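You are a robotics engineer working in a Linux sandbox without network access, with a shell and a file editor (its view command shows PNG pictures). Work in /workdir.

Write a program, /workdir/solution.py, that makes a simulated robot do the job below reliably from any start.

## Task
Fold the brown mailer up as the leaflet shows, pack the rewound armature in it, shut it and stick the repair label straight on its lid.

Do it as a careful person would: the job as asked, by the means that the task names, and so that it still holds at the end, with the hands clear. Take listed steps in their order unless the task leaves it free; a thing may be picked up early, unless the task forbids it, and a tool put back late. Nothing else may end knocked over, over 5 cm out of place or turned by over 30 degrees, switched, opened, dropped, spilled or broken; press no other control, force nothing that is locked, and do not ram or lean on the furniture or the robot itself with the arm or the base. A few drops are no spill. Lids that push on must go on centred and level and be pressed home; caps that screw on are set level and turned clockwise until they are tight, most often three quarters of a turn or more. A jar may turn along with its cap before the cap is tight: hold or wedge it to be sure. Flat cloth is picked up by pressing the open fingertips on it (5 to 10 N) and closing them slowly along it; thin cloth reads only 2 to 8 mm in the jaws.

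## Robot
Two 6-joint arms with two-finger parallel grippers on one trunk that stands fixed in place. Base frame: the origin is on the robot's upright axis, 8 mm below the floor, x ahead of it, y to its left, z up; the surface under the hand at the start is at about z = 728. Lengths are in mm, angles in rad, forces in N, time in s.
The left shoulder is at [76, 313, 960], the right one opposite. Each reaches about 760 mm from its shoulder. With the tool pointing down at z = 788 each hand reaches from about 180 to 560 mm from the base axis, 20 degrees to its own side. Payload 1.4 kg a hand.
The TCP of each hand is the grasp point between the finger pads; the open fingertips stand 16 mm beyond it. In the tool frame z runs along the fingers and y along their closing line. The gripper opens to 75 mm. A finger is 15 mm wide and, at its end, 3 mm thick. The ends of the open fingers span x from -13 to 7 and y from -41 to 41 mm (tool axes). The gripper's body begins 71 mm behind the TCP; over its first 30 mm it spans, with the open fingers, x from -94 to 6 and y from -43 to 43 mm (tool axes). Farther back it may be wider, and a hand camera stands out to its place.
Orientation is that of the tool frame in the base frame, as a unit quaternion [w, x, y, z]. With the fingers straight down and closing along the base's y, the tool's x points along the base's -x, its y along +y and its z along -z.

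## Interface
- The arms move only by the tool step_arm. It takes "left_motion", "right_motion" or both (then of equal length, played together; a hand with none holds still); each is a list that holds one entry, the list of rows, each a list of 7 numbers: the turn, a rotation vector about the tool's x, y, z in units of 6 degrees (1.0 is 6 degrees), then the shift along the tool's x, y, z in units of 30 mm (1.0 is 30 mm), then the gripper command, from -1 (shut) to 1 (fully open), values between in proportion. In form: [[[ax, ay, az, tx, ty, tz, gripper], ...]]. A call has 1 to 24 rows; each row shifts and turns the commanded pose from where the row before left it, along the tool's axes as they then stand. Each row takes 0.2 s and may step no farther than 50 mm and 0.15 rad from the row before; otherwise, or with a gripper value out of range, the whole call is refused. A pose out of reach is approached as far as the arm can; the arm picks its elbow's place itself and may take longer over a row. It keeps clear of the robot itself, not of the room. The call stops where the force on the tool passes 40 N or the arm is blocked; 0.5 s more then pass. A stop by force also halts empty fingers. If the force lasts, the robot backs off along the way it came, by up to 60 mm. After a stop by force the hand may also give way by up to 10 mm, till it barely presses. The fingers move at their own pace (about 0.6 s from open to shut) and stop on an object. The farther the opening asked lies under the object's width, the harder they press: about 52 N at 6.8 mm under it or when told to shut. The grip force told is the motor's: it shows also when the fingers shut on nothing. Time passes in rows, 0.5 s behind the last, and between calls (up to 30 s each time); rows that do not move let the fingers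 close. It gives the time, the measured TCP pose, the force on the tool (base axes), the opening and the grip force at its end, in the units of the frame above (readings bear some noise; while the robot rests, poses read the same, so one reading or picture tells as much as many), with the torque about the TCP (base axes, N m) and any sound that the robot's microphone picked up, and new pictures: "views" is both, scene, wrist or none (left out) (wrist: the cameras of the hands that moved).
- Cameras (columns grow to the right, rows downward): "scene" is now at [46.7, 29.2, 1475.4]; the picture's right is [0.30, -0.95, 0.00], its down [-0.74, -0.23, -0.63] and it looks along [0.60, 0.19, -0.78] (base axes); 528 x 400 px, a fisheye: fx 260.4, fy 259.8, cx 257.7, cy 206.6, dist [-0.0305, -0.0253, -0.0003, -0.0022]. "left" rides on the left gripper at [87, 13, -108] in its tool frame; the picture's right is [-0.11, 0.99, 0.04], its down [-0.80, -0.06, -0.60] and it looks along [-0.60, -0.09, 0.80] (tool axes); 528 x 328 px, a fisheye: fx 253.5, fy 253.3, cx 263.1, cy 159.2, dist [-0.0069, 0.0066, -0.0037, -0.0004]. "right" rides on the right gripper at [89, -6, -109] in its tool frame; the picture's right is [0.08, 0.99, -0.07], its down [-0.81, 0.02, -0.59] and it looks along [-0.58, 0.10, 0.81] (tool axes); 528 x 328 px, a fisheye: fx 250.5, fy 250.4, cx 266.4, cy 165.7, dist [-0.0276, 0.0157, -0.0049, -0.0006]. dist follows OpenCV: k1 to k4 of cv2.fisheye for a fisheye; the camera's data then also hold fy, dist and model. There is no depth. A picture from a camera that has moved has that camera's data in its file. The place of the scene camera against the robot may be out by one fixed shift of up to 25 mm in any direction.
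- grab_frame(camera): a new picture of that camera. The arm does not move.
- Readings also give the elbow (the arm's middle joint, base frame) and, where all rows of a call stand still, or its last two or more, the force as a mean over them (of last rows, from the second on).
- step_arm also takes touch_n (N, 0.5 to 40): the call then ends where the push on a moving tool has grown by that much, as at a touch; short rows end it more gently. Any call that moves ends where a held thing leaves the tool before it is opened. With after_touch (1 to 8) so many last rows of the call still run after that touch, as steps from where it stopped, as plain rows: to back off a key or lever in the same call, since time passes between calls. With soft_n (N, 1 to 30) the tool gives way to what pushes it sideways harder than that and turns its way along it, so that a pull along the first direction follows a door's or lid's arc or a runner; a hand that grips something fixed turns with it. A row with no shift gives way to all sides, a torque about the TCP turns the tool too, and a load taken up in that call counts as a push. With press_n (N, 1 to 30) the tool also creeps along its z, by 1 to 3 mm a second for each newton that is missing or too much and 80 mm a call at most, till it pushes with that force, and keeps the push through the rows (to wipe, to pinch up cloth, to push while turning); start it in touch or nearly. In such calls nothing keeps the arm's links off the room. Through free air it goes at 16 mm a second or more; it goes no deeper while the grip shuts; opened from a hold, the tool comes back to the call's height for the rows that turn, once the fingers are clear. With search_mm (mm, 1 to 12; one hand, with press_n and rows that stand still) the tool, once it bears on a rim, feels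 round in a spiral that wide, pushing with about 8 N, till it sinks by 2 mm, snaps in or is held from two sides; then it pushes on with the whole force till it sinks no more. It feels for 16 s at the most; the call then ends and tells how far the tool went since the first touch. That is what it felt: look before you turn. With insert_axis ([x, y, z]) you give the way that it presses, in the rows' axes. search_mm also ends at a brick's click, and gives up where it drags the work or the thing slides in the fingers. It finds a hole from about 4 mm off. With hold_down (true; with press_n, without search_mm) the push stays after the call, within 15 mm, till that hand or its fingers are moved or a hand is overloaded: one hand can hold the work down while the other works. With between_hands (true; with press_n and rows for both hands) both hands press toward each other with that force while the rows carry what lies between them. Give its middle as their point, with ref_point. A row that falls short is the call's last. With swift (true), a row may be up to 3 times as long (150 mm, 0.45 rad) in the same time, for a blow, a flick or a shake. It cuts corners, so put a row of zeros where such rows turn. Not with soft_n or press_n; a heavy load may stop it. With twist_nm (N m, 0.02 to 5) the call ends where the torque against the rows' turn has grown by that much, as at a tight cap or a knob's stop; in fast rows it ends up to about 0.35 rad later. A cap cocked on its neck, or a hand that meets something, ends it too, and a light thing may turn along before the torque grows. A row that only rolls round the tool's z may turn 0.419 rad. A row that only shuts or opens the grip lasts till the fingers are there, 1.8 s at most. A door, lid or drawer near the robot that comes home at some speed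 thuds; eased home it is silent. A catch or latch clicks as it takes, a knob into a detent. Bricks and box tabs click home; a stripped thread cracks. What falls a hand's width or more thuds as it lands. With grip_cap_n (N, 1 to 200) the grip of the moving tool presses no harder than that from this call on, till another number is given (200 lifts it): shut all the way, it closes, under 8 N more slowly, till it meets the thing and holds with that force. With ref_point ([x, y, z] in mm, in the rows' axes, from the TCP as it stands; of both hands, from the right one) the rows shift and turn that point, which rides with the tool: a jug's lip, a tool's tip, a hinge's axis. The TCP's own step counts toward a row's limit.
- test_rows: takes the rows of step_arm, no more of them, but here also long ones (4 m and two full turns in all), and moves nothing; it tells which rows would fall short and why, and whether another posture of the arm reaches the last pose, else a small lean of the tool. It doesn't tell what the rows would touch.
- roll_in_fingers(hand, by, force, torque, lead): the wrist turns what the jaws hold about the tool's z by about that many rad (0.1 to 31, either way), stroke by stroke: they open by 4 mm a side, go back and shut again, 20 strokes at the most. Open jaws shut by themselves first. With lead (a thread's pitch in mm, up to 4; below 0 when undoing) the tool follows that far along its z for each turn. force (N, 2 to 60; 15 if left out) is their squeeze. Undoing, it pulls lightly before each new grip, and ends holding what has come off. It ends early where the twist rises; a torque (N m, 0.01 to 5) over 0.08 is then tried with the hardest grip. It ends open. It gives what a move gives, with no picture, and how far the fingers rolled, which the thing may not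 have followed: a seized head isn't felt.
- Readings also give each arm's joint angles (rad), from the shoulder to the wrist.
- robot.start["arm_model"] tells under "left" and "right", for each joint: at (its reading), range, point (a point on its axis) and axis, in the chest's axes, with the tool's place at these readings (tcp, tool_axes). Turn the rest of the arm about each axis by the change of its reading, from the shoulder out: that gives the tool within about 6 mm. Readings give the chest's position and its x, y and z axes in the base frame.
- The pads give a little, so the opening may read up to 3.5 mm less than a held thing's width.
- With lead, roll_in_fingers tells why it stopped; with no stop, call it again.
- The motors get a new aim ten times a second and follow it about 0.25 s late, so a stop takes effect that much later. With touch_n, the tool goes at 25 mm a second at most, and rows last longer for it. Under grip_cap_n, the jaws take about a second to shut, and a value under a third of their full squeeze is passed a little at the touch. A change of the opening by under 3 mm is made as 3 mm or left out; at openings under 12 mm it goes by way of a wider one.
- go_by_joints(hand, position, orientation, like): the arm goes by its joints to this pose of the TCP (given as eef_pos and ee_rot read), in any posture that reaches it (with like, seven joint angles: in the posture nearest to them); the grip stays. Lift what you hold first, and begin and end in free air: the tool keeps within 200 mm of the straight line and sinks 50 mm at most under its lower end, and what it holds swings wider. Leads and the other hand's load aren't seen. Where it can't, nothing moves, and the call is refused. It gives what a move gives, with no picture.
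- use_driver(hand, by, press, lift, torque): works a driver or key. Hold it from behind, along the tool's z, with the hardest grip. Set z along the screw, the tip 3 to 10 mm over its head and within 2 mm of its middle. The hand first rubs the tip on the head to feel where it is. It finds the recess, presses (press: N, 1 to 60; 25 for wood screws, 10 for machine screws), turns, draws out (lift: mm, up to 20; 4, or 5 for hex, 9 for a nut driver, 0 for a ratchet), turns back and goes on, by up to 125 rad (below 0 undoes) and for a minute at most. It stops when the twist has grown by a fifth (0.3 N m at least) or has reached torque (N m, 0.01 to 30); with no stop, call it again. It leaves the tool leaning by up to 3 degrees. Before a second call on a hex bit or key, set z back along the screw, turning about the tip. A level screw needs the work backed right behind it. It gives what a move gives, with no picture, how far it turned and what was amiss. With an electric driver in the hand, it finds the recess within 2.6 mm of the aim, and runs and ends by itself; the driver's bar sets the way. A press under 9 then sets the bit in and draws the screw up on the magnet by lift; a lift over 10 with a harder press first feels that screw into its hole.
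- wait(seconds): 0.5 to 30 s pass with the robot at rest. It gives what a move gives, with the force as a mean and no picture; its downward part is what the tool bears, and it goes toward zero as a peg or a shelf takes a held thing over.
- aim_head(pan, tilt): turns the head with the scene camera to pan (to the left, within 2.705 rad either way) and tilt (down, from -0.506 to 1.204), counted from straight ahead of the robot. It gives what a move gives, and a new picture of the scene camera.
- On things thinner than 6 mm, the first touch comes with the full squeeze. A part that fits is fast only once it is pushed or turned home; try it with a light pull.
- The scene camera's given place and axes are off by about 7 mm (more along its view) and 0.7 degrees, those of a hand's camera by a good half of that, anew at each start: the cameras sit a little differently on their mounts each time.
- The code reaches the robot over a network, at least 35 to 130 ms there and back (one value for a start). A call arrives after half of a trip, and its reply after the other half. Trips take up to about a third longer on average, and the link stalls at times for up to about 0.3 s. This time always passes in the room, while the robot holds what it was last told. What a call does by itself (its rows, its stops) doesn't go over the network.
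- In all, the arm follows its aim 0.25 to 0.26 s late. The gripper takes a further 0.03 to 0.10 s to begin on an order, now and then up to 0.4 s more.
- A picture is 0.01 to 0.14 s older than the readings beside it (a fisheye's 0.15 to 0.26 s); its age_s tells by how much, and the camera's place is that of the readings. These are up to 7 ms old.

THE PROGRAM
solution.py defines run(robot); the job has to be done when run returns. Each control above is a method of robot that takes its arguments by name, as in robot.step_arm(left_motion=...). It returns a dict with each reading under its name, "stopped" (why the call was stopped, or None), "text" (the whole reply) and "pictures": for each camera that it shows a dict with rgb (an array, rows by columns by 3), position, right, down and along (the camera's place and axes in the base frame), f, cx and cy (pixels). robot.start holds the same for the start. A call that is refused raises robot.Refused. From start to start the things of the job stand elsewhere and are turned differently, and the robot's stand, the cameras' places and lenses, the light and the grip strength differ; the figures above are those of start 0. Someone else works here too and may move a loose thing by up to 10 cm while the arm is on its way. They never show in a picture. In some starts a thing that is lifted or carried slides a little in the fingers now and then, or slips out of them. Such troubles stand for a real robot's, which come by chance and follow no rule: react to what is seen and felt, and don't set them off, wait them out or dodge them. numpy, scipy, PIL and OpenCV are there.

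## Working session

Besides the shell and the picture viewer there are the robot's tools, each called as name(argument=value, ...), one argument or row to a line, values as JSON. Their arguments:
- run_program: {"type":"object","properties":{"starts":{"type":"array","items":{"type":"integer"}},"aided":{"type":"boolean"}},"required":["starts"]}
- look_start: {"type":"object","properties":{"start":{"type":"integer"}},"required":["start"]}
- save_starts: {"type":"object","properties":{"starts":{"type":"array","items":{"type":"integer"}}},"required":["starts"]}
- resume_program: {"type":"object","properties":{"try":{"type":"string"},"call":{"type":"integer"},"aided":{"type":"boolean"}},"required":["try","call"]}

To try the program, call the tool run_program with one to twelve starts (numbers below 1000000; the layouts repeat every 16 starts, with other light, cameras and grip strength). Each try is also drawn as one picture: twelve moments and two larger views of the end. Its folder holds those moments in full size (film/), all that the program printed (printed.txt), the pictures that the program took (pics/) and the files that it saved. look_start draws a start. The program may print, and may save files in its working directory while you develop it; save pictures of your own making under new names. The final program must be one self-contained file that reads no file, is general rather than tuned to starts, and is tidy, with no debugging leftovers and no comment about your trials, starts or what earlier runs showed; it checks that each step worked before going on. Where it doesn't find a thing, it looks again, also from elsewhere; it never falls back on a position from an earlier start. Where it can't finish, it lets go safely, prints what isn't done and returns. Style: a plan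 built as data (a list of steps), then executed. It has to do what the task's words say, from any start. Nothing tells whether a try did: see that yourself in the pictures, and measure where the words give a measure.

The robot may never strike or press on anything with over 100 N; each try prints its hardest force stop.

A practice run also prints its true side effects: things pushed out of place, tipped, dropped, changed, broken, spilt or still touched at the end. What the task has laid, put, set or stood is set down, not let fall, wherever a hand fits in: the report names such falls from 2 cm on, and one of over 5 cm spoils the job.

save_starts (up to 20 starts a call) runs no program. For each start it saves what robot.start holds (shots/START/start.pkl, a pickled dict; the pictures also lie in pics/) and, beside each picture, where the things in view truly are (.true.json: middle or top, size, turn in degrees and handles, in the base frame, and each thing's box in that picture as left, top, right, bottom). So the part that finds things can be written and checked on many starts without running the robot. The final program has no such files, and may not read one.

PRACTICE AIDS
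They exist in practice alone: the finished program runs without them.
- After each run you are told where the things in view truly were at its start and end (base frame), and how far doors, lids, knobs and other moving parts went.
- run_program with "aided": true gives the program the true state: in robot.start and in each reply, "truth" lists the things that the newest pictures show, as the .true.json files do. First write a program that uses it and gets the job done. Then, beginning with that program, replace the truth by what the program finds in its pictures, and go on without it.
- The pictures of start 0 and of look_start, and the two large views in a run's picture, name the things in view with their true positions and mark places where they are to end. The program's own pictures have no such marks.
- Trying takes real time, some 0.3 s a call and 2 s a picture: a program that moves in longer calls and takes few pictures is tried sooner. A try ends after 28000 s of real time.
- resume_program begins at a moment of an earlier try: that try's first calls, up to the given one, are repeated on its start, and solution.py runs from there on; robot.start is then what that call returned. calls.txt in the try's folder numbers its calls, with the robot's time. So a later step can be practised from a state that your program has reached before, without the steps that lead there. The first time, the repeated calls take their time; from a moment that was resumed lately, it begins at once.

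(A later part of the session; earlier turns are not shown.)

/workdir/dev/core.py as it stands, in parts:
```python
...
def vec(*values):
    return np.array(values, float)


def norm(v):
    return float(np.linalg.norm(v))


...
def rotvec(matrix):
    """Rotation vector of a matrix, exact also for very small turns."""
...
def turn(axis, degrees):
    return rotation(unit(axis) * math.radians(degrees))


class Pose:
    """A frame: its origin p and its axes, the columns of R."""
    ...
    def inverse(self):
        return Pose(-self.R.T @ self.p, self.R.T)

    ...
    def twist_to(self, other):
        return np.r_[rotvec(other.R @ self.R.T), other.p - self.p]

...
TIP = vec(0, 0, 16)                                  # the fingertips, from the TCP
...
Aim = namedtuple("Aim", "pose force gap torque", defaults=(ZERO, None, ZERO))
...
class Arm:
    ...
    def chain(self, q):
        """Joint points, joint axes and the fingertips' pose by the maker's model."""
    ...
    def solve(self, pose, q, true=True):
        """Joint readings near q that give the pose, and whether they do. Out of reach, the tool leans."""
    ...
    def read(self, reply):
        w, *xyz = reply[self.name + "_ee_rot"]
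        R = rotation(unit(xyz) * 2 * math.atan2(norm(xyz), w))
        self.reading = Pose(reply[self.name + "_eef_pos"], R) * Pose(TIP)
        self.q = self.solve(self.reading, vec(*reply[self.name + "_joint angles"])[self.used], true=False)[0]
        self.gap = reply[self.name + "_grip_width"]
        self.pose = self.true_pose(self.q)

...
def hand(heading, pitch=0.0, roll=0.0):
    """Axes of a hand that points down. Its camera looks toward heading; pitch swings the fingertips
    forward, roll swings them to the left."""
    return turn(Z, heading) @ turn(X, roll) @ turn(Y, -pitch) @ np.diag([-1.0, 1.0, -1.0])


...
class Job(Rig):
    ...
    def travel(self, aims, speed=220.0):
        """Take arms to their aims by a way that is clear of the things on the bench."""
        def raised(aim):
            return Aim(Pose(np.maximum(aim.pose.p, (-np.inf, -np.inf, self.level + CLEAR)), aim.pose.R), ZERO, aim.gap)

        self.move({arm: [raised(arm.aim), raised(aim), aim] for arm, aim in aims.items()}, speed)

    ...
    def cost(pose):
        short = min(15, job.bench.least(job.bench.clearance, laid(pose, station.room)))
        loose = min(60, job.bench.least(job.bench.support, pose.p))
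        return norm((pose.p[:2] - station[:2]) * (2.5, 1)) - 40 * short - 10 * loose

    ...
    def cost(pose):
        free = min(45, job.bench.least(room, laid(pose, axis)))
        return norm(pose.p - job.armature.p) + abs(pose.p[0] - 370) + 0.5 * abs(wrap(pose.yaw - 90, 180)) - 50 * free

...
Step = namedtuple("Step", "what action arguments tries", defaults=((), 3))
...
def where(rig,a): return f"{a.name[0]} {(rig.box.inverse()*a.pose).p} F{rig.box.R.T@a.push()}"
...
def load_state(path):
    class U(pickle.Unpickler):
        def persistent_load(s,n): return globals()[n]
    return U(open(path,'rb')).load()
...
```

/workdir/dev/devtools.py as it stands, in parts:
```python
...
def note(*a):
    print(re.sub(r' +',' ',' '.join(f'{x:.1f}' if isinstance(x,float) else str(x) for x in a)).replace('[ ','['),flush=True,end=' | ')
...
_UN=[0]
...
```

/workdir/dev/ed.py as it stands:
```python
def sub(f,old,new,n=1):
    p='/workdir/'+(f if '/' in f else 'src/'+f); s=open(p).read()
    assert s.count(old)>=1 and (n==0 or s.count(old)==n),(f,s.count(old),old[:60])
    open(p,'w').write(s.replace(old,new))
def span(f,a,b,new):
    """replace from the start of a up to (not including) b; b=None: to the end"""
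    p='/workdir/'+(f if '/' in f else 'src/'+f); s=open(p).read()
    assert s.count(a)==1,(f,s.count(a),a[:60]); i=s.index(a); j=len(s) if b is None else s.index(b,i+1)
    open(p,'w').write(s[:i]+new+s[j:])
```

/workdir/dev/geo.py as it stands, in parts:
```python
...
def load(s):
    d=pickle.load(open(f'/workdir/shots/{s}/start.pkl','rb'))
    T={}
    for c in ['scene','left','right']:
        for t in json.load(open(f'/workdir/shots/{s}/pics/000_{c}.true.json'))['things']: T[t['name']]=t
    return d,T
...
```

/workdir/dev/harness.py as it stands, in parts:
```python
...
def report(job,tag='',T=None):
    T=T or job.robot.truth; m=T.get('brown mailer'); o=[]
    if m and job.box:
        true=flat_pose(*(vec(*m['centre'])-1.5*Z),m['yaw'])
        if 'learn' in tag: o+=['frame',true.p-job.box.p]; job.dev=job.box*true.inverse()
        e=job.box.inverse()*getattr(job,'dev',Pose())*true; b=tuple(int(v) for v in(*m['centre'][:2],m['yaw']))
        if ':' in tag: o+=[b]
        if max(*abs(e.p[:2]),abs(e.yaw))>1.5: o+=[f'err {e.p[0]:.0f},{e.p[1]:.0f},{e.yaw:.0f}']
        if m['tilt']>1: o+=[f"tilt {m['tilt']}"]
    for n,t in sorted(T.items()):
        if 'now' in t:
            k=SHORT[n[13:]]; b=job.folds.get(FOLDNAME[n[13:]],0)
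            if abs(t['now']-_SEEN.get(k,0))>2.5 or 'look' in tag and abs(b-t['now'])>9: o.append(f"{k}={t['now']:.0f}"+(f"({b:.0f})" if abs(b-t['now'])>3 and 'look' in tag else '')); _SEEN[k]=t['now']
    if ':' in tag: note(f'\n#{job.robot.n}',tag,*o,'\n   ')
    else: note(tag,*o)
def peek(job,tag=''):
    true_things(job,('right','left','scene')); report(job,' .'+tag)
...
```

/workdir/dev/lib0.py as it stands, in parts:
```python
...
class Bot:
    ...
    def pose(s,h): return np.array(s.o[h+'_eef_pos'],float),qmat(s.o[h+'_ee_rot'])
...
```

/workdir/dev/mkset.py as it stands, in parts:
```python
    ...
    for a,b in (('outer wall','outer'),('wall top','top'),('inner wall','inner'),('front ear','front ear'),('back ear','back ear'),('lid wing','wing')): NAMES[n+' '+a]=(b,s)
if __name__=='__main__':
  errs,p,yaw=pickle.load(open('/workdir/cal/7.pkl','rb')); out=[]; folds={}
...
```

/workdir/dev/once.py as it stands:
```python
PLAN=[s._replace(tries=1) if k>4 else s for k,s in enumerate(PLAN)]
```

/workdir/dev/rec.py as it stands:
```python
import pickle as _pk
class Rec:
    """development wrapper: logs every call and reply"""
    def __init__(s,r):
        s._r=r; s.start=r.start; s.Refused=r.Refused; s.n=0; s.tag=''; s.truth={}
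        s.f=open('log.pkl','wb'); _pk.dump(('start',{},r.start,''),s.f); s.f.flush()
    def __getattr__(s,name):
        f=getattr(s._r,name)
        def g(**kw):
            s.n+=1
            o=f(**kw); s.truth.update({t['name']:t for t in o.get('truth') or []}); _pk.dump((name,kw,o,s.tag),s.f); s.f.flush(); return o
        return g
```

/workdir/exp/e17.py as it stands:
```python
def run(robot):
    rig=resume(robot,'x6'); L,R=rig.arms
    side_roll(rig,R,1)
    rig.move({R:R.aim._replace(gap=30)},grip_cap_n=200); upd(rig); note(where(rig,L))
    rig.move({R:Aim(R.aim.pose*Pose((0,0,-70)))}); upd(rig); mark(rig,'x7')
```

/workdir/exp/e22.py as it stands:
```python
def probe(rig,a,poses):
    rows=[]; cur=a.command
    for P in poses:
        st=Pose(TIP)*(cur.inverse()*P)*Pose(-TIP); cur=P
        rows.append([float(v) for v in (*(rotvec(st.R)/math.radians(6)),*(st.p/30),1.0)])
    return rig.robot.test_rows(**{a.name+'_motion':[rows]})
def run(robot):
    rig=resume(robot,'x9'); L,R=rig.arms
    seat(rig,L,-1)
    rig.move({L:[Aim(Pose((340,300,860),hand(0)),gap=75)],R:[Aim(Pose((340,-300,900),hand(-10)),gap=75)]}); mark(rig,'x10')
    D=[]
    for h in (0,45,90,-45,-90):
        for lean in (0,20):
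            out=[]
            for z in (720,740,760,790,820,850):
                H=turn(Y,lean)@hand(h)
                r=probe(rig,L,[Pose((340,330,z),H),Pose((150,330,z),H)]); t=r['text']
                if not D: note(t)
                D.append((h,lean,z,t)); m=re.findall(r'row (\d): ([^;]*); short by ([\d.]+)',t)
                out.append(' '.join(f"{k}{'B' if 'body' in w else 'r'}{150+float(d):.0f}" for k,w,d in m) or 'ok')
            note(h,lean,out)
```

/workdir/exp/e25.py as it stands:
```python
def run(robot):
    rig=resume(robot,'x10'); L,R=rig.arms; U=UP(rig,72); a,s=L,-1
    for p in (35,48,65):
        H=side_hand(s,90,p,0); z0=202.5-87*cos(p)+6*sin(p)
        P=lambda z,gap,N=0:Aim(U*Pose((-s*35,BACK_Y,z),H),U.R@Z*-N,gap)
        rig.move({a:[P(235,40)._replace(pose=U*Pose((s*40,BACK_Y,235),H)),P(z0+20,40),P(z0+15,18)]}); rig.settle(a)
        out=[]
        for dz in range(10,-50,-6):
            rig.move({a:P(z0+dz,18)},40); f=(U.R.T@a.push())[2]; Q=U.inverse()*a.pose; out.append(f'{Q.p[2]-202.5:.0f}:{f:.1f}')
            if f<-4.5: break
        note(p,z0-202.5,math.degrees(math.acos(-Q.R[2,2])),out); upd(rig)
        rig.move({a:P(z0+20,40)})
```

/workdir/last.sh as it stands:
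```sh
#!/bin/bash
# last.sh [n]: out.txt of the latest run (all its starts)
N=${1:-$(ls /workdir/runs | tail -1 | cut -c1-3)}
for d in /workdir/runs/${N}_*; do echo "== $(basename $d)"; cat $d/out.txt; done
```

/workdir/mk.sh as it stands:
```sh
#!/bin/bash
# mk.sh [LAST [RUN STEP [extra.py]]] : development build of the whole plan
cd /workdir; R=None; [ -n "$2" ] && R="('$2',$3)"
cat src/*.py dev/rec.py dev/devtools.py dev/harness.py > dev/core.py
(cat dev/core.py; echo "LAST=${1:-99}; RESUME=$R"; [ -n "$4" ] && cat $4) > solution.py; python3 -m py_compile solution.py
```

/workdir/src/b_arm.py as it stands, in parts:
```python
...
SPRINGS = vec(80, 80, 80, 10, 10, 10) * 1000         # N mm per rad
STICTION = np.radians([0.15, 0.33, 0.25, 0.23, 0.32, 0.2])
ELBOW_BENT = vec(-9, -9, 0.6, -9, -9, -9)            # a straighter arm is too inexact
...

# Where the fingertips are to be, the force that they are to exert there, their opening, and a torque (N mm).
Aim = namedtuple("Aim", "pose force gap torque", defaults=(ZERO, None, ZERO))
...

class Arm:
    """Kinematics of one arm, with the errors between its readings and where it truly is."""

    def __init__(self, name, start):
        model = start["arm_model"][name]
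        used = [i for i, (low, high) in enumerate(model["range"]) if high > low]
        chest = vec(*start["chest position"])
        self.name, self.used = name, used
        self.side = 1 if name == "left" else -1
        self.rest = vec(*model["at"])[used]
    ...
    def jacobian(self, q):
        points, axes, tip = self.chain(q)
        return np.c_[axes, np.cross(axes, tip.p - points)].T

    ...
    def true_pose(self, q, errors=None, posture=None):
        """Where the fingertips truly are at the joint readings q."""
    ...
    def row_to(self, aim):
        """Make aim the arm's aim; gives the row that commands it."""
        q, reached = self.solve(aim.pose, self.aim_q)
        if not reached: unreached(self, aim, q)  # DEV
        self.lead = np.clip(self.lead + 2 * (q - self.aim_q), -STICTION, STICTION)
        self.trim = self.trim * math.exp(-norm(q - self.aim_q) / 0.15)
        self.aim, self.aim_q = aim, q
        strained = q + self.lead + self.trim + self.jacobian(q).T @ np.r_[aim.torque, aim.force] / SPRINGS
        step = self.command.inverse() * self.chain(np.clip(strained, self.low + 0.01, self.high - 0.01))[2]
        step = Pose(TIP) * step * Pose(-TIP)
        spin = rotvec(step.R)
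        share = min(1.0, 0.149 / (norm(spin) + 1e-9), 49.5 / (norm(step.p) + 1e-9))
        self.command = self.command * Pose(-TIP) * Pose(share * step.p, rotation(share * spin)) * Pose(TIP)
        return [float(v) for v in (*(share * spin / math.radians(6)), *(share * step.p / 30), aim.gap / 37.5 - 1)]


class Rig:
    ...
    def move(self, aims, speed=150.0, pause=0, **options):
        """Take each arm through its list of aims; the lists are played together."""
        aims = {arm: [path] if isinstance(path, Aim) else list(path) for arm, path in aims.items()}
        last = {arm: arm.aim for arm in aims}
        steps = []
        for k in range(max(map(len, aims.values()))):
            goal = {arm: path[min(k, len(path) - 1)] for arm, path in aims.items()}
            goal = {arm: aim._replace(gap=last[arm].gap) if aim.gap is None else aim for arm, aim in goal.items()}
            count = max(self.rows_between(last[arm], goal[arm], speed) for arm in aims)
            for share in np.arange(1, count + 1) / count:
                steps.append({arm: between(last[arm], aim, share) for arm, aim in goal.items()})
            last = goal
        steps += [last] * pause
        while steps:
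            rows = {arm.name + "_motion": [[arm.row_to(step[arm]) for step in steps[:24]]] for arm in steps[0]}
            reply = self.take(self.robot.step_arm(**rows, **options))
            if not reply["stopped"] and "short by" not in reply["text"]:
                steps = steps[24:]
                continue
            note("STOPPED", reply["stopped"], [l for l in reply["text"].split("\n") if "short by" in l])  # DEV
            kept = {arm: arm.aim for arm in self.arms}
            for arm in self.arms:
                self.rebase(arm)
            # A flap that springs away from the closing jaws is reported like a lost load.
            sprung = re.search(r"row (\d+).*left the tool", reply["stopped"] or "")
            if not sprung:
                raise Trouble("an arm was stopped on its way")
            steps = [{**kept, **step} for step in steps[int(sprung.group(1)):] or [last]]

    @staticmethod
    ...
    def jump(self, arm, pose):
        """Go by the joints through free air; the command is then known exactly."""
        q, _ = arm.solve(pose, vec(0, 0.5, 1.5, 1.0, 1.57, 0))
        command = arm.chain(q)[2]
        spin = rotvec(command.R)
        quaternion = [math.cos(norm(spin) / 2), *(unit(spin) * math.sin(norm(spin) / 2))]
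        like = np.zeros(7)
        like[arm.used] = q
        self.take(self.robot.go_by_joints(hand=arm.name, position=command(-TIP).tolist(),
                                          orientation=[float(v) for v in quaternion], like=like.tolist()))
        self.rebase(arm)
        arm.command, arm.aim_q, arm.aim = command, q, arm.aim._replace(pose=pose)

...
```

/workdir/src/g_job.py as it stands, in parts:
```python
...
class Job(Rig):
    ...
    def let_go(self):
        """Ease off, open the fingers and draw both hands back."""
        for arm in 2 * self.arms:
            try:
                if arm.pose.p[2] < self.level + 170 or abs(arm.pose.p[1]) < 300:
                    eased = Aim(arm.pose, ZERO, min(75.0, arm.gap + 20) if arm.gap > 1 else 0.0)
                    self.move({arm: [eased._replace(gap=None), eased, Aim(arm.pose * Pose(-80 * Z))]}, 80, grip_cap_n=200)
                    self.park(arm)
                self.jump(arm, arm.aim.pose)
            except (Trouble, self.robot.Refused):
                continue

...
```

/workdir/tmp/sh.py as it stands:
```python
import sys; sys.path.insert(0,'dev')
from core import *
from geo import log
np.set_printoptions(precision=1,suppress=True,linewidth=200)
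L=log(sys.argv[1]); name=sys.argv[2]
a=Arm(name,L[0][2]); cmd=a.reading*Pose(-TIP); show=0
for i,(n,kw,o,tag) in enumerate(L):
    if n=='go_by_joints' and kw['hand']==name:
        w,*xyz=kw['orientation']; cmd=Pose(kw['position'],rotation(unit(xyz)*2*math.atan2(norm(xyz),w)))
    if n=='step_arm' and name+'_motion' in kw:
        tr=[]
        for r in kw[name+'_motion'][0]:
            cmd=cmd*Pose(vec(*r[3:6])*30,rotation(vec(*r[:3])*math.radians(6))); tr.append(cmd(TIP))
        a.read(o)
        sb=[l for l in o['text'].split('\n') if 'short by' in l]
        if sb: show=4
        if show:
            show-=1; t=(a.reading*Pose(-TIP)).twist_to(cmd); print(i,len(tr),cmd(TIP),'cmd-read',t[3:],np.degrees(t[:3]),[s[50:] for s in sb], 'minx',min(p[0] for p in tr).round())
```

```bash
cd /workdir && python3 tmp/sh.py 084_start21 left; sed -n 200,216p runs/084_start21/calls.txt | tr '\n' ';'; ls runs/084_start21/film; grep -n "test_rows" -B8 -A8 exp/e22.py | head -50; grep -n "hand(90" exp/e15.py exp/e16.py exp/e17.py exp/e25.py | head
```

```text
58 15 [417.9 143.4 719.7] cmd-read [ 41.1 -19.9  -2.8] [-2.9 -0.7 -0.2] ["arm can: row 9 (row 9: the arm would meet the robot's body; short by 3.0 mm and 0.0 rad)"] minx 349.0
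59 8 [421.  163.4 799.8] cmd-read [35.4 -9.5  2.6] [-0.7  1.3 -0.2] [] minx 418.0
60 7 [355.7 312.9 890.7] cmd-read [33.7 -6.7  1.1] [ 0.1  1.9 -0.4] [] minx 356.0
68 10 [215.3 129.4 751. ] cmd-read [-0.8  0.6 -0.5] [-0.1  0.2 -0. ] [] minx 215.0
209 15 [308.3 118.6 725.9] cmd-read [  3.2 -37.6 -24.4] [ 0.6 -0.5  0. ] ["rm can: row 13 (row 13: the arm would meet the robot's body; short by 14.0 mm and 0.0 rad)"] minx 298.0
210 7 [282.2 171.3 783.5] cmd-read [-23.3  15.5  32.7] [-0.4 -0.3 -0.3] ["rm can: row 3 (row 3: the arm would meet the robot's body; short by 17.0 mm and 0.0 rad)"] minx 282.0
214 8 [256.2 225.  840.2] cmd-read [-49.3  69.5  89.2] [-1.4 -0.5 -0.5] ["rm can: row 3 (row 3: the arm would meet the robot's body; short by 15.0 mm and 0.0 rad)"] minx 256.0
200 299.0 s step_arm;201 300.2 s step_arm;202 302.2 s step_arm;203 302.3 s grab_frame;204 302.3 s grab_frame;205 302.4 s grab_frame;206 308.0 s step_arm;207 309.8 s step_arm;208 312.0 s step_arm;209 315.2 s step_arm;210 316.4 s step_arm;211 318.3 s step_arm;212 321.3 s step_arm;213 322.2 s go_by_joints;214 323.4 s step_arm;215 324.1 s go_by_joints;00_0s.png
01_15s.png
02_40s.png
03_61s.png
04_93s.png
05_117s.png
06_155s.png
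07_190s.png
08_235s.png
09_256s.png
10_302s.png
11_324s.png
1-def probe(rig,a,poses):
2-    rows=[]; cur=a.command
3-    for P in poses:
4-        st=Pose(TIP)*(cur.inverse()*P)*Pose(-TIP); cur=P
5-        rows.append([float(v) for v in (*(rotvec(st.R)/math.radians(6)),*(st.p/30),1.0)])
6:    return rig.robot.test_rows(**{a.name+'_motion':[rows]})
7-def run(robot):
8-    rig=resume(robot,'x9'); L,R=rig.arms
9-    seat(rig,L,-1)
10-    rig.move({L:[Aim(Pose((340,300,860),hand(0)),gap=75)],R:[Aim(Pose((340,-300,900),hand(-10)),gap=75)]}); mark(rig,'x10')
11-    D=[]
12-    for h in (0,45,90,-45,-90):
13-        for lean in (0,20):
14-            out=[]
exp/e15.py:3:    return hand(90+s*heading,pitch,s*roll)
```

```bash
cd /workdir && sed -n 14,30p exp/e22.py; cat > exp/probe.py <<'E'
def probe(job):
    rng=np.random.default_rng(1); D=[]
    for a in job.arms:
        o=job.left if a is job.right else job.right
        job.travel({o:Aim(Pose((260,o.side*600,950),hand(o.side*40)),gap=75),a:Aim(Pose((380,a.side*250,900),hand(0)),gap=0)})
        while sum(d[0]==a.name for d in D)<350:
            R=hand(a.side*rng.uniform(-110,40),rng.uniform(-25,55),a.side*rng.uniform(-60,20))
            y=a.side*rng.uniform(-100,450); z=rng.uniform(715,900); gap=rng.choice([-1.0,1.0])
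            P=[Pose((x,y,z),R) for x in (450,400,350,300,250,200,150)]
            q,ok=a.solve(P[2],a.aim_q)
            if not ok or not a.solve(P[0],q)[1]: continue
            rows=[]; cur=a.command
            for p in P:
                st=Pose(TIP)*(cur.inverse()*p)*Pose(-TIP); cur=p
                rows.append([float(v) for v in (*(rotvec(st.R)/math.radians(6)),*(st.p/30),gap)])
            try: r=job.robot._r.test_rows(**{a.name+'_motion':[rows]})
            except job.robot.Refused as e: continue
            D.append((a.name,R,y,z,gap,r['text']))
    pickle.dump(D,open('/workdir/cal/body.pkl','wb'))
PLAN=[PLAN[0],Step('probe',probe)]
E
./mk.sh 99 084_start21 1 exp/probe.py
```

```text
            out=[]
            for z in (720,740,760,790,820,850):
                H=turn(Y,lean)@hand(h)
                r=probe(rig,L,[Pose((340,330,z),H),Pose((150,330,z),H)]); t=r['text']
                if not D: note(t)
                D.append((h,lean,z,t)); m=re.findall(r'row (\d): ([^;]*); short by ([\d.]+)',t)
                out.append(' '.join(f"{k}{'B' if 'body' in w else 'r'}{150+float(d):.0f}" for k,w,d in m) or 'ok')
            note(h,lean,out)
```

resume_program(
  try="084_start21",
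  call=5,
  aided=true,
)

```text
start 21: the program ran to its end; ended at 60 s after 702 calls; force stops 0; side effects: none; picture: runs/085_start21/film.png
truly, at the start (base frame, mm): brown mailer middle [292.0, -140.0, 723.0], turned 114.0 degrees; rewound armature middle [335.0, 195.0, 740.0], turned 60.0 degrees; brown mailer inside top [289.0, -142.0, 725.0], turned 114.0 degrees; repair label middle [468.0, -492.0, 797.0], turned -56.0 degrees; brown mailer right outer wall middle [241.0, -23.0, 723.0], turned to -0.0 degrees (shut 90.0, open 0.0); brown mailer right wall top middle [228.0, 7.0, 723.0], turned to -0.0 degrees (shut 90.0, open 0.0); brown mailer right front ear middle [314.0, -5.0, 723.0], turned to -0.0 degrees (shut 90.0, open 0.0); brown mailer right inner wall middle [215.0, 36.0, 723.0], turned to 0.0 degrees (shut 90.0, open 0.0); brown mailer right back ear middle [178.0, -65.0, 723.0], turned to 0.0 degrees (shut 90.0, open 0.0); brown mailer front wall middle [362.0, -110.0, 723.0], turned to -0.0 degrees (shut 90.0, open 0.0); brown mailer back wall middle [223.0, -171.0, 723.0], turned to -0.0 degrees (shut 90.0, open 0.0); brown mailer lid middle [154.0, -201.0, 723.0], turned to -0.0 degrees (shut 90.0, open 0.0); brown mailer left front ear middle [407.0, -216.0, 723.0], turned to -0.0 degrees (shut 90.0, open 0.0); brown mailer left lid wing middle [198.0, -300.0, 723.0], turned to 0.0 degrees (shut 90.0, open 0.0); brown mailer left outer wall middle [344.0, -258.0, 723.0], turned to -0.0 degrees (shut 90.0, open 0.0); brown mailer left back ear middle [270.0, -276.0, 723.0], turned to 0.0 degrees (shut 90.0, open 0.0)
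truly, at the end (base frame, mm): brown mailer middle [292.0, -140.0, 723.0], turned 114.0 degrees; rewound armature middle [335.0, 195.0, 740.0], turned 60.0 degrees; brown mailer inside top [289.0, -142.0, 725.0], turned 114.0 degrees; repair label middle [468.0, -492.0, 797.0], turned -56.0 degrees; brown mailer left outer wall middle [344.0, -258.0, 723.0], turned to -0.0 degrees (shut 90.0, open 0.0); brown mailer left front ear middle [407.0, -216.0, 723.0], turned to -0.0 degrees (shut 90.0, open 0.0); brown mailer left wall top middle [357.0, -288.0, 723.0], turned to -0.0 degrees (shut 90.0, open 0.0); brown mailer left inner wall middle [370.0, -317.0, 723.0], turned to -0.0 degrees (shut 90.0, open 0.0); brown mailer left back ear middle [270.0, -276.0, 723.0], turned to 0.0 degrees (shut 90.0, open 0.0); brown mailer front wall middle [362.0, -110.0, 723.0], turned to -0.0 degrees (shut 90.0, open 0.0); brown mailer back wall middle [223.0, -171.0, 723.0], turned to -0.0 degrees (shut 90.0, open 0.0); brown mailer left lid wing middle [198.0, -300.0, 723.0], turned to 0.0 degrees (shut 90.0, open 0.0); label feeder middle [510.0, -464.0, 759.0], turned -56.0 degrees; brown mailer lid middle [154.0, -201.0, 723.0], turned to -0.0 degrees (shut 90.0, open 0.0); brown mailer right front ear middle [314.0, -5.0, 723.0], turned to -0.0 degrees (shut 90.0, open 0.0); brown mailer right outer wall middle [241.0, -23.0, 723.0], turned to -0.0 degrees (shut 90.0, open 0.0)
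truly, parts that move: brown mailer right outer wall turns from 90 (shut) to 0 (open) degrees: -0 at the start, -0 to -0 on the way, -0 at the end; brown mailer right wall top turns from 90 (shut) to 0 (open) degrees: -0 at the start, -0 to -0 on the way, -0 at the end; brown mailer right front ear turns from 90 (shut) to 0 (open) degrees: -0 at the start, -0 to -0 on the way, -0 at the end; brown mailer right inner wall turns from 90 (shut) to 0 (open) degrees: 0 at the start, 0 to 0 on the way, 0 at the end; brown mailer right back ear turns from 90 (shut) to 0 (open) degrees: 0 at the start, 0 to 0 on the way, 0 at the end; brown mailer front wall turns from 90 (shut) to 0 (open) degrees: -0 at the start, -0 to -0 on the way, -0 at the end; brown mailer back wall turns from 90 (shut) to 0 (open) degrees: -0 at the start, -0 to -0 on the way, -0 at the end; brown mailer lid turns from 90 (shut) to 0 (open) degrees: -0 at the start, -0 to -0 on the way, -0 at the end
```

```bash
cd /workdir && ./last.sh; python3 -c "
import pickle
D=pickle.load(open('cal/body.pkl','rb')); print(len(D))
for d in D[:4]: print(d[2:])"
```

```text
== 085_start21

#7 1:probe (292, -140, 114) err 12,5,1 
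  | cpu 7.2 | 700
(421.7571959254841, 772.6888186219398, np.float64(1.0), 'every row is in reach')
(-84.8424877163124, 854.3999251048392, np.float64(-1.0), "left hand would fall short: row 7 (row 7: the arm would meet the robot's body; short by 23.0 mm and 0.0 rad; no clear posture reaches the last pose from here)")
(66.75715611040474, 798.8971095539205, np.float64(1.0), "left hand would fall short: row 7 (row 7: the arm would meet the robot's body; short by 33.0 mm and 0.0 rad; no clear posture reaches the last pose from here)")
(298.6344674254435, 815.1269682762753, np.float64(1.0), 'left hand would fall short: row 4, 5, 6, 7 (row 4: joint 3 at its end (1 is at the shoulder); short by 21.0 mm and 0.0 rad; no clear posture reaches the last pose from here)')
```

```bash
cd /workdir && cat > dev/bodyfit.py <<'E'
import sys; sys.path.insert(0,'dev')
from core import *
from collections import Counter
np.set_printoptions(precision=1,suppress=True,linewidth=200)
job,n=load_state('runs/084_start21/state1.pkl')
D=pickle.load(open('cal/body.pkl','rb')); S=[]; C=Counter()
for name,R,y,z,gap,t in D:
    m=re.search(r'\(row (\d): ([^;]*); short by ([\d.]+) mm and ([\d.]+)',t)
    C[m and m.group(2)]+=1
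    if m and 'body' in m.group(2) and int(m.group(1))>1:
        x=500-50*int(m.group(1))+float(m.group(3)); a=job.left if name=='left' else job.right
        q,_=a.solve(Pose((x,y,z),R),vec(0,.5,1.5,1,1.57,0)); pts,ax,tip=a.chain(q)
        S.append((Pose((x,y,z),R),gap,pts,a.side,q))
if __name__=='__main__':
    print(C); print(S[0][0].inverse()(S[0][2]))
    import matplotlib; matplotlib.use('Agg'); import matplotlib.pyplot as plt
    f,ax=plt.subplots(2,4,figsize=(14,7))
    for k,(nm,g) in enumerate([('cam',lambda s:s[0]((88,0,-125))),('body',lambda s:s[0]((0,0,-130))),('j6',lambda s:s[2][5]),('j4',lambda s:s[2][3])]):
        P=np.array([g(s) for s in S]); ax[0,k].plot(P[:,0],P[:,2],'.',ms=3); ax[0,k].set_title(nm); ax[1,k].plot(P[:,0],P[:,1],'.',ms=3)
    plt.tight_layout(); plt.savefig('tmp/b.png',dpi=70)
E
python3 dev/bodyfit.py
```

```text
Counter({"the arm would meet the robot's body": 579, None: 75, 'joint 6 at its end (1 is at the shoulder)': 22, 'joint 3 at its end (1 is at the shoulder)': 18, 'joint 3, 4 at its end (1 is at the shoulder)': 5, 'joint 4 at its end (1 is at the shoulder)': 1})
[[  -7.8  367.3 -173.4]
 [ -14.3  336.8 -206.6]
 [ -51.8  189.9 -422.7]
 [ -51.8    0.7 -255.8]
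 [ -47.8  -39.3 -182.2]
 [ -44.     0.  -146.9]]Traceback (most recent call last):
  File "/workdir/dev/bodyfit.py", line 16, in <module>
    import matplotlib; matplotlib.use('Agg'); import matplotlib.pyplot as plt
    ^^^^^^^^^^^^^^^^^
ModuleNotFoundError: No module named 'matplotlib'
```

```bash
cd /workdir && python3 - <<'E'
s=open('dev/bodyfit.py').read()
s=s[:s.index("    import matplotlib")]+'''    Rs=np.array([s[0].R for s in S]); ps=np.array([s[0].p for s in S]); J=np.array([s[2] for s in S]); gaps=np.array([s[1] for s in S])
    def clear(x,full=False):
        x0,c,z0,z1=x[:4]; sp=x[6:].reshape(-1,4)
        P=np.concatenate([ps[:,None]+np.einsum('nij,kj->nki',Rs,sp[:,:3]),J[:,3:5]],1); r=np.r_[sp[:,3],x[4:6]]
        dx=P[...,0]-(x0-c*(P[...,1]/300)**2); dz=np.maximum(np.maximum(z0-P[...,2],P[...,2]-z1),0)
        d=np.where(dx>0,np.hypot(dx,dz),np.where(dz>0,dz,dx))-r
        return d if full else d.min(1)
    rng=np.random.default_rng(0)
    for K in (3,4,6):
        best=None
        for it in range(25):
            base=np.array([(88,0,-125,30),(-44,0,-147,50),(-44,0,-100,50),(0,0,-40,20),(-44,30,-110,30),(-44,-30,-110,30)][:K],float)
            x=np.r_[160,10,870,893,40,40,(base+rng.normal(0,18,base.shape)).ravel()]
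            f=least_squares(lambda x:np.r_[clear(x),x[0]-160],x,loss='soft_l1',f_scale=3,max_nfev=80)
            if best is None or f.cost<best.cost: best=f
        d=clear(best.x); print(K,best.cost.round(),np.percentile(d,[1,5,25,75,95,99,100]),best.x[:6],best.x[6:].reshape(-1,4).round().tolist(),np.bincount(clear(best.x,True).argmin(1)))
'''
open('dev/bodyfit.py','w').write(s.replace("print(C); print(S[0][0].inverse()(S[0][2]))","pass"))
E
python3 dev/bodyfit.py
```

```text
3 11555.0 [-37.1 -14.   -3.4   3.9  29.2  61.9  87.5] [ 127.4    1.2  804.7  853.3   78.8 -954.3] [[6.0, 0.0, -8.0, 44.0], [97.0, -0.0, -142.0, 42.0], [-33.0, 1.0, -98.0, 85.0]] [115 313 133  18]
4 11281.0 [-36.9 -13.8  -3.4   3.9  29.   59.8  87.7] [127.2   1.2 804.7 852.8  79.2  37.3] [[97.0, -1.0, -142.0, 42.0], [-33.0, 1.0, -97.0, 85.0], [270.0, -56.0, 179.0, 14.0], [6.0, -0.0, -7.0, 44.0]] [312 130   6 113  18]
6 10901.0 [-37.6 -13.1  -2.9   3.4  31.1  62.6  88.4] [126.8   1.2 806.8 850.4  80.6   9.3] [[95.0, -0.0, -141.0, 44.0], [-221.0, -40.0, -238.0, 28.0], [-86.0, 1.0, -107.0, 81.0], [15.0, 5.0, 39.0, 32.0], [-26.0, -0.0, -89.0, 79.0], [4.0, -1.0, -16.0, 45.0]] [313   0  24  31 104  88  19]
```

```bash
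cd /workdir && cat > tmp/bf2.py <<'E'
import sys; sys.path.insert(0,'dev')
from bodyfit import *
Rs=np.array([s[0].R for s in S]); ps=np.array([s[0].p for s in S]); J=np.array([s[2] for s in S]); gaps=np.array([s[1] for s in S]); side=np.array([s[3] for s in S])
def clear(x,full=False):
    x0,w,z0,z1=x[:4]; sp=x[6:].reshape(-1,4)
    P=np.concatenate([ps[:,None]+np.einsum('nij,kj->nki',Rs,sp[:,:3]),J[:,3:5]],1); r=np.r_[sp[:,3],x[4:6]]
    dx=P[...,0]-x0; dz=np.maximum(z0-P[...,2],P[...,2]-z1); dy=abs(P[...,1])-w
    v=np.stack([dx,dy,dz]); d=np.linalg.norm(np.maximum(v,0),axis=0)+np.minimum(v.max(0),0)-r
    return (d,P) if full else d.min(1)
x=np.r_[127,400,805,853,79,30,6,0,-8,44,97,0,-142,42,-33,1,-98,85]
f=least_squares(clear,x,loss='cauchy',f_scale=3); d=clear(f.x); print(f.x,np.percentile(d,[1,5,25,75,95,99,100]))
dd,P=clear(f.x,True); k=dd.argmin(1); Q=P[np.arange(len(k)),k]
for lo in range(-500,500,50):
    m=(Q[:,1]>=lo)&(Q[:,1]<lo+50)
    if m.any(): print(lo,m.sum(),np.percentile(d[m],[0,25,50,75,100]))
for j in range(5):
    m=k==j
    if m.any(): print('s',j,m.sum(),np.percentile(d[m],[0,10,25,50,75,90,100]))
E
python3 tmp/bf2.py
```

```text
[ 124.8  418.7  801.4  848.    85.    87.8    2.5   -0.1  -12.6   47.1   99.6    0.2 -141.3   42.   -30.9    0.9  -94.3   87. ] [-12.6  -8.3  -2.    4.7  32.9  64.7  89.5]
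-500 6 [-8.5 -7.4 -2.5  1.   1.7]
-450 27 [-14.1  -1.6  -0.2   1.2   4.1]
-400 23 [-10.8  -1.5  -0.    8.   76.5]
-350 36 [-10.8  -1.2   0.3   9.3  79.1]
-300 32 [-6.  -0.3  4.5 17.1 70.6]
-250 35 [-18.6  -1.    0.7   9.8  47. ]
-200 30 [-11.6  -2.2   1.4   4.1  38.8]
-150 32 [-10.5  -2.1  -0.6   2.3  21. ]
-100 42 [-15.2  -3.1  -0.8   0.9  13.4]
-50 23 [-8.8 -2.5 -0.8  0.4 13.2]
0 52 [-9.5 -2.2 -0.5  3.6  8.8]
50 33 [-11.8  -2.3   0.2   2.7  10.1]
100 28 [-5.7 -0.2  0.3  2.7 37.3]
150 25 [-9.8 -2.2  0.7  3.4 31.3]
200 39 [-18.3  -2.3   1.2   8.4  30.7]
250 25 [-21.8  -1.6   1.   21.1  72.9]
300 43 [-11.8  -0.8   2.6   9.9  89.5]
350 23 [-11.2  -2.    0.8   5.1  45.4]
400 21 [-12.6  -3.    0.1   1.    6.5]
450 4 [-0.6 -0.2  0.   0.5  1.7]
s 0 119 [-4.6 -2.2 -1.2  0.7 10.3 31.6 89.5]
s 1 287 [-21.8  -4.4  -1.7   0.2   4.9  10.2  79.1]
s 2 153 [-15.2  -7.3  -3.9   0.3   3.8   9.3  76.5]
s 3 17 [-18.3  -9.6  -5.3  -0.5   2.5   6.3  12.6]
s 4 3 [-2.9 -2.3 -1.5  0.   2.   3.2  4. ]
```

```bash
cd /workdir && cat > tmp/e.py <<'E'
import sys; sys.path.insert(0,'dev')
from ed import *
sub('b_arm.py','''# Where the fingertips are to be''','''# The robot refuses to bring these balls (x, y, z from the fingertips, radius) onto the edge of its own chest plate.
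HAND_BALLS = np.array([(2, 0, -13, 55), (100, 0, -141, 54), (-31, 0, -94, 97), (-50, 0, -250, 90)])
PLATE_X, PLATE_Z = 125.0, (801.0, 848.0)

# Where the fingertips are to be''')
sub('b_arm.py','''class Arm:
''','''def clear_of_plate(pose):
    x, _, z = pose(HAND_BALLS[:, :3]).T
    return (np.hypot(np.maximum(x - PLATE_X, 0), z - np.clip(z, *PLATE_Z)) > HAND_BALLS[:, 3]).all()


class Arm:
''')
span('b_arm.py','        q, reached = self.solve(aim.pose, self.aim_q)','        step = Pose(TIP) * step','''        for lean in range(0, 40, 2):
            q, reached = self.solve(Pose(aim.pose.p, turn(Y, lean) @ aim.pose.R), self.aim_q)
            strain = self.jacobian(q).T @ np.r_[aim.torque, aim.force] / SPRINGS
            if clear_of_plate(self.chain(q + strain)[2]):
                break
        if not reached or lean: unreached(self, aim, q, lean)  # DEV
        self.lead = np.clip(self.lead + 2 * (q - self.aim_q), -STICTION, STICTION)
        self.trim = self.trim * math.exp(-norm(q - self.aim_q) / 0.15)
        self.aim, self.aim_q = aim, q
        strained = np.clip(q + self.lead + self.trim + strain, self.low + 0.01, self.high - 0.01)
        step = self.command.inverse() * self.chain(strained)[2]
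''')
sub('b_arm.py','''            if not sprung:
                raise''','''            if not sprung:
                for arm in self.arms:
                    self.jump(arm, arm.pose)
                raise''')
sub('b_arm.py','arm.solve(pose, vec(0, 0.5, 1.5, 1.0, 1.57, 0))','arm.solve(pose, arm.q)')
sub('b_arm.py','Go by the joints through free air; the','Go a short way by the joints; the')
sub('g_job.py','''                self.jump(arm, arm.aim.pose)
''','')
span('dev/devtools.py','_UN=[0]','DRY=','''_UN={}
def unreached(a,aim,q,lean):
    t=a.true_pose(q).twist_to(aim.pose)
    f=[f for f in traceback.extract_stack() if f.name not in('unreached','row_to','move','travel','park','<listcomp>','<dictcomp>','push_against','settle')][-1]
    if (norm(t[:3])>.17 or norm(t[3:])>2) and f.name!='calibrate':
        k=(f.name,f.lineno,a.name[0]); _UN[k]=max(_UN.get(k,(0,)),(int(np.degrees(norm(t[:3]))),int(norm(t[3:])),'plate' if lean else ''.join(str(j+1) for j in range(6) if q[j]<max(a.low[j]+.05,ELBOW_BENT[j]+.01) or q[j]>a.high[j]-.05)))
''')
sub('dev/harness.py',"    if ':' in tag: note(f'\\n#{job.robot.n}',tag,*o,'\\n   ')","    if ':' in tag: note(*(f'UNR {k[0]}:{k[1]}{k[2]}{v}' for k,v in _UN.items()),f'#{job.robot.n}',tag,*o); print(); _UN.clear()")
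sub('b_arm.py','''[l for l in reply["text"].split("\\n") if "short by" in l])''','''[l[:5] + l[60:] for l in reply["text"].split("\\n") if "short by" in l], traceback.extract_stack()[-2][1:3])''')
E
python3 tmp/e.py && ./mk.sh 99 "" "" dev/once.py && python3 - <<'E'
import sys; sys.path.insert(0,'/workdir/dev')
from geo import *
Q=np.array([[load(k)[0][n+'_joint angles'] for n in('left','right')] for k in range(32)]).reshape(-1,7); print(Q.min(0),Q.max(0))
E
```

```text
[-0.977 -0.094  0.     1.257  1.124  1.562 -0.976] [0.885 0.527 0.    1.812 1.471 1.593 0.883]
```

run_program(
  starts=[16,21],
  aided=true,
)

```text
start 16: the program ran to its end; ended at 473 s after 300 calls; force stops 0; side effects: none; picture: runs/086_start16/film.png
truly, at the start (base frame, mm): brown mailer middle [391.0, 82.0, 729.0], turned 83.0 degrees; rewound armature middle [510.0, 301.0, 746.0], turned -170.0 degrees; brown mailer inside top [387.0, 83.0, 731.0], turned 83.0 degrees; repair label middle [393.0, -305.0, 803.0], turned -73.0 degrees; brown mailer left back ear middle [302.0, -22.0, 729.0], turned to 0.0 degrees (shut 90.0, open 0.0); brown mailer left lid wing middle [228.0, -6.0, 729.0], turned to 0.0 degrees (shut 90.0, open 0.0); brown mailer left wall top middle [370.0, -77.0, 729.0], turned to -0.0 degrees (shut 90.0, open 0.0); brown mailer left inner wall middle [366.0, -109.0, 729.0], turned to -0.0 degrees (shut 90.0, open 0.0); brown mailer left outer wall middle [374.0, -44.0, 729.0], turned to -0.0 degrees (shut 90.0, open 0.0); brown mailer back wall middle [315.0, 92.0, 729.0], turned to -0.0 degrees (shut 90.0, open 0.0); brown mailer lid middle [241.0, 102.0, 729.0], turned to -0.0 degrees (shut 90.0, open 0.0); brown mailer left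 front ear middle [450.0, -41.0, 729.0], turned to -0.0 degrees (shut 90.0, open 0.0); brown mailer tuck flap middle [171.0, 111.0, 729.0], turned to -0.0 degrees (shut 90.0, open 0.0); label feeder middle [441.0, -290.0, 765.0], turned -73.0 degrees; brown mailer front wall middle [466.0, 73.0, 729.0], turned to -0.0 degrees (shut 90.0, open 0.0); brown mailer right lid wing middle [256.0, 209.0, 729.0], turned to 0.0 degrees (shut 90.0, open 0.0)
truly, at the end (base frame, mm): brown mailer middle [398.0, 123.0, 729.0], turned -86.0 degrees; rewound armature middle [375.0, 526.0, 746.0], turned -135.0 degrees; brown mailer inside top [402.0, 124.0, 731.0], turned -86.0 degrees; repair label middle [393.0, -305.0, 803.0], turned -73.0 degrees; brown mailer left lid wing middle [438.0, 234.0, 833.0], turned to -1.2 degrees (shut 90.0, open 0.0); label feeder middle [441.0, -290.0, 765.0], turned -73.0 degrees; brown mailer left inner wall middle [386.0, 316.0, 730.0], turned to -0.1 degrees (shut 90.0, open 0.0); brown mailer left front ear middle [365.0, 212.0, 758.0], turned to 100.9 degrees (shut 90.0, open 0.0); brown mailer left wall top middle [388.0, 284.0, 730.0], turned to 0.1 degrees (shut 90.0, open 0.0); brown mailer left back ear middle [418.0, 221.0, 757.0], turned to 87.4 degrees (shut 90.0, open 0.0); brown mailer left outer wall middle [390.0, 251.0, 729.0], turned to 0.4 degrees (shut 90.0, open 0.0); brown mailer tuck flap middle [451.0, 127.0, 903.0], turned to -17.1 degrees (shut 90.0, open 0.0); brown mailer lid middle [444.0, 126.0, 833.0], turned to 1.2 degrees (shut 90.0, open 0.0); brown mailer front wall middle [351.0, 120.0, 759.0], turned to 88.5 degrees (shut 90.0, open 0.0); brown mailer back wall middle [445.0, 126.0, 759.0], turned to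 89.6 degrees (shut 90.0, open 0.0); brown mailer right wall top middle [404.0, 28.0, 788.0], turned to 94.9 degrees (shut 90.0, open 0.0)
truly, parts that move: brown mailer left back ear turns from 90 (shut) to 0 (open) degrees: 0 at the start, -6.7 to 148.1 on the way, 87.4 at the end; brown mailer left lid wing turns from 90 (shut) to 0 (open) degrees: 0 at the start, -1.2 to 0.5 on the way, -1.2 at the end; brown mailer left wall top turns from 90 (shut) to 0 (open) degrees: -0 at the start, -1.5 to 0.1 on the way, 0.1 at the end; brown mailer left inner wall turns from 90 (shut) to 0 (open) degrees: -0 at the start, -1.5 to -0 on the way, -0.1 at the end; brown mailer left outer wall turns from 90 (shut) to 0 (open) degrees: -0 at the start, -0 to 2.6 on the way, 0.4 at the end; brown mailer back wall turns from 90 (shut) to 0 (open) degrees: -0 at the start, -0 to 139.4 on the way, 89.6 at the end; brown mailer lid turns from 90 (shut) to 0 (open) degrees: -0 at the start, -0.1 to 4.7 on the way, 1.2 at the end; brown mailer left front ear turns from 90 (shut) to 0 (open) degrees: -0 at the start, -27.8 to 170.2 on the way, 100.9 at the end

start 21: the program ran to its end; ended at 224 s after 153 calls; force stops 1, the hardest at 40 N; side effects: none; picture: runs/086_start21/film.png
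truly, at the start (base frame, mm): brown mailer middle [292.0, -140.0, 723.0], turned 114.0 degrees; rewound armature middle [335.0, 195.0, 740.0], turned 60.0 degrees; brown mailer inside top [289.0, -142.0, 725.0], turned 114.0 degrees; repair label middle [468.0, -492.0, 797.0], turned -56.0 degrees; brown mailer right outer wall middle [241.0, -23.0, 723.0], turned to -0.0 degrees (shut 90.0, open 0.0); brown mailer right wall top middle [228.0, 7.0, 723.0], turned to -0.0 degrees (shut 90.0, open 0.0); brown mailer right front ear middle [314.0, -5.0, 723.0], turned to -0.0 degrees (shut 90.0, open 0.0); brown mailer right inner wall middle [215.0, 36.0, 723.0], turned to 0.0 degrees (shut 90.0, open 0.0); brown mailer right back ear middle [178.0, -65.0, 723.0], turned to 0.0 degrees (shut 90.0, open 0.0); brown mailer front wall middle [362.0, -110.0, 723.0], turned to -0.0 degrees (shut 90.0, open 0.0); brown mailer back wall middle [223.0, -171.0, 723.0], turned to -0.0 degrees (shut 90.0, open 0.0); brown mailer lid middle [154.0, -201.0, 723.0], turned to -0.0 degrees (shut 90.0, open 0.0); brown mailer left front ear middle [407.0, -216.0, 723.0], turned to -0.0 degrees (shut 90.0, open 0.0); brown mailer left lid wing middle [198.0, -300.0, 723.0], turned to 0.0 degrees (shut 90.0, open 0.0); brown mailer left outer wall middle [344.0, -258.0, 723.0], turned to -0.0 degrees (shut 90.0, open 0.0); brown mailer left back ear middle [270.0, -276.0, 723.0], turned to 0.0 degrees (shut 90.0, open 0.0)
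truly, at the end (base frame, mm): brown mailer middle [336.0, -51.0, 728.0], turned -15.0 degrees; rewound armature middle [360.0, 349.0, 740.0], turned 0.0 degrees; brown mailer inside top [337.0, -47.0, 729.0], turned -15.0 degrees; repair label middle [468.0, -492.0, 797.0], turned -56.0 degrees; brown mailer tuck flap middle [391.0, 163.0, 724.0], turned to 0.0 degrees (shut 90.0, open 0.0); brown mailer front wall middle [317.0, -124.0, 737.0], turned to 0.2 degrees (shut 90.0, open 0.0); brown mailer right front ear middle [428.0, -152.0, 736.0], turned to 0.1 degrees (shut 90.0, open 0.0); label feeder middle [510.0, -464.0, 759.0], turned -56.0 degrees; brown mailer left lid wing middle [268.0, 121.0, 724.0], turned to 0.0 degrees (shut 90.0, open 0.0); brown mailer lid middle [373.0, 94.0, 723.0], turned to 0.1 degrees (shut 90.0, open 0.0); brown mailer left front ear middle [206.0, -94.0, 736.0], turned to 0.0 degrees (shut 90.0, open 0.0); brown mailer right outer wall middle [460.0, -83.0, 729.0], turned to 1.1 degrees (shut 90.0, open 0.0); brown mailer left back ear middle [243.0, 49.0, 724.0], turned to 0.4 degrees (shut 90.0, open 0.0); brown mailer right wall top middle [491.0, -91.0, 730.0], turned to 0.1 degrees (shut 90.0, open 0.0); brown mailer right lid wing middle [478.0, 67.0, 724.0], turned to 0.1 degrees (shut 90.0, open 0.0); brown mailer back wall middle [355.0, 22.0, 723.0], turned to 6.1 degrees (shut 90.0, open 0.0)
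truly, parts that move: brown mailer right outer wall turns from 90 (shut) to 0 (open) degrees: -0 at the start, -0 to 3.6 on the way, 1.1 at the end; brown mailer right wall top turns from 90 (shut) to 0 (open) degrees: -0 at the start, -0 to 0.1 on the way, 0.1 at the end; brown mailer right front ear turns from 90 (shut) to 0 (open) degrees: -0 at the start, -0 to 0.1 on the way, 0.1 at the end; brown mailer right inner wall turns from 90 (shut) to 0 (open) degrees: 0 at the start, 0 to 0 on the way, -0 at the end; brown mailer right back ear turns from 90 (shut) to 0 (open) degrees: 0 at the start, 0 to 1.6 on the way, 0.1 at the end; brown mailer front wall turns from 90 (shut) to 0 (open) degrees: -0 at the start, -0.1 to 8.9 on the way, 0.2 at the end; brown mailer back wall turns from 90 (shut) to 0 (open) degrees: -0 at the start, -0 to 29.6 on the way, 6.1 at the end; brown mailer lid turns from 90 (shut) to 0 (open) degrees: -0 at the start, -0 to 0.1 on the way, 0.1 at the end
```

```bash
cd /workdir && ./last.sh
```

```text
== 086_start16
survey [0.83, 0.77, 0.96] | #5 0:wake (391, 82, 83) err 20,5,-0 | 
calib 8 1.7 | #25 1:learn_roughly frame [4.1 0.4 3.8] (391, 82, 83) | 
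survey [0.8, 0.76, 0.96] | places [342. 95. 723.7] [395. 130. 723.7] | aside [370. 520. 723.7] 45.0 48.2 | armature [508. 300. 723.7] -175.0 0.7 | #39 2:clear_way (391, 82, 83) | 
387 82 82 | 365 86 27 | 369 96 13 | 342 97 -13 | #62 3:turn_sideways (345, 97, -13) err -2,-0,-0 | 
calib 23 1.1 | #114 4:learn_exactly frame [2.9 -2.6 0.7] (345, 97, -13) | 
 look | edge [24.7 -101.4 0.9] l [23.6 69.2 -0.6] F[0.2 -4.7 -14.7] |  .lifted err 0,7,0 tilt 29 B=28 F=9 Ro=3 |  .free tilt 5 B=5 F=0 |  .gripped 2.3 err 0,7,0 tilt 30 B=30 F=5 |  .bent B=21 F=99 | #150 5:raise_front (344, 98, -13) F=48 | 
 look err 4,-8,0 |  .under err 4,-8,0 F=147 Lfe=-25 Rfe=-25 Ro=0 |  .both err 4,-8,0 B=129 Lfe=-28 Rfe=-28 tuck=-24 |  .down err 4,-9,0 B=139 F=88 Lbe=-7 Lfe=-13 Rbe=-7 Rfe=-13 |  look err 2,1,1 B=81 Lbe=-1 Lfe=-13(0) Rbe=-1 Rfe=-13(0) tuck=-24(0) | UNR crease_walls:1194l(11, 0, '4') #178 6:crease_walls (338, 80, -14) err 2,1,1 | 
#186 7:turn_to_face (397, 122, -84) err 5,-2,0 B=76 | 
 look Rfe=-13(0) tuck=-24(0) |  .ear F=80 Lfe=170 |  .ear B=70 Lbe=148 Lfe=101 |  look F=88 Lbe=88 Rfe=-13(0) tuck=-24(0) | #215 8:fold_ears (398, 122, -84) | 
 look tuck=-24(0) |  .ear F=83 Rfe=169 |  .ear err -2,-0,0 B=64 Rbe=162 Rfe=100 |  look F=88 Rbe=96 tuck=-24(0) | #244 9:fold_ears (399, 122, -84) | 
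 .tilt err 4,-4,0 tilt 3 B=81 Lo=3 tuck=-5 |  .scooped err -1,-3,1 B=87 lid=4 Ri=12 Ro=24 Rt=13 |  .rolled err -1,-3,1 Rfe=95 Ri=58 Ro=90 Rt=98 |  .open err -1,-3,1 Rbe=89 Rfe=89 Ri=103 Rt=78 |  .drawn err -1,-3,1 Ri=98 Rt=83 | True |  look err 1,-3,-0 lid=1 Ri=84(90) Rt=95(90) tuck=-14(0) | UNR grip_back:1319l(12, 0, '4') #291 10:roll_side (397, 120, -84) err 1,-3,-0 | 
roll the left side wall over its ears: the lid was missed
#300 11:roll_side (398, 123, -86) err -2,-1,-2 B=90 tuck=-17 | 
cpu 42.9 | == 086_start21
survey [0.53, 0.95, 0.91] | #5 0:wake (292, -140, 114) err 12,5,1 | 
calib 8 1.6 | #25 1:learn_roughly frame [-14.1 -2.9 -5. ] (292, -140, 114) | 
survey [0.56, 0.93, 0.91] | places [352. -45. 726.5] [395. 10. 726.5] | aside [370. 360. 726.5] 0.0 56.4 | armature [348. 208. 726.5] 60.0 0.8 | #39 2:clear_way (292, -140, 114) err -1,-2,-0 | 
303 -137 113 | 384 -22 114 | 364 -54 21 | 363 -55 12 | 335 -30 -10 | 353 -48 -14 | UNR slide_blank:1025r(10, 0, 'plate') UNR slide_blank:1027r(10, 0, 'plate') UNR slide_blank:1017r(10, 0, 'plate') #77 3:turn_sideways (335, -52, -15) err -3,-1,-1 | 
calib 24 1.5 | #129 4:learn_exactly frame [-8.6 -7.8 -2.1] (335, -52, -15) | 
 look | edge [24.5 -99.8 0.1] l [23.1 68.9 2.8] F[0.2 -5.2 -15.7] |  .lifted err 1,8,-0 tilt 30 B=30 F=9 Ro=4 |  .free err 2,2,1 tilt 6 B=6 F=0 | STOPPED stopped in row 3 (right hand): the force on the tool passed its limit at 40 N (the readings are from after the stop); the commanded pose is now the measured one [] (1142, 'raise_front') | raise the front wall: an arm was stopped on its way
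#153 5:raise_front (336, -51, -15) err 2,2,-0 tilt 6 | 
cpu 19.0 | 
```

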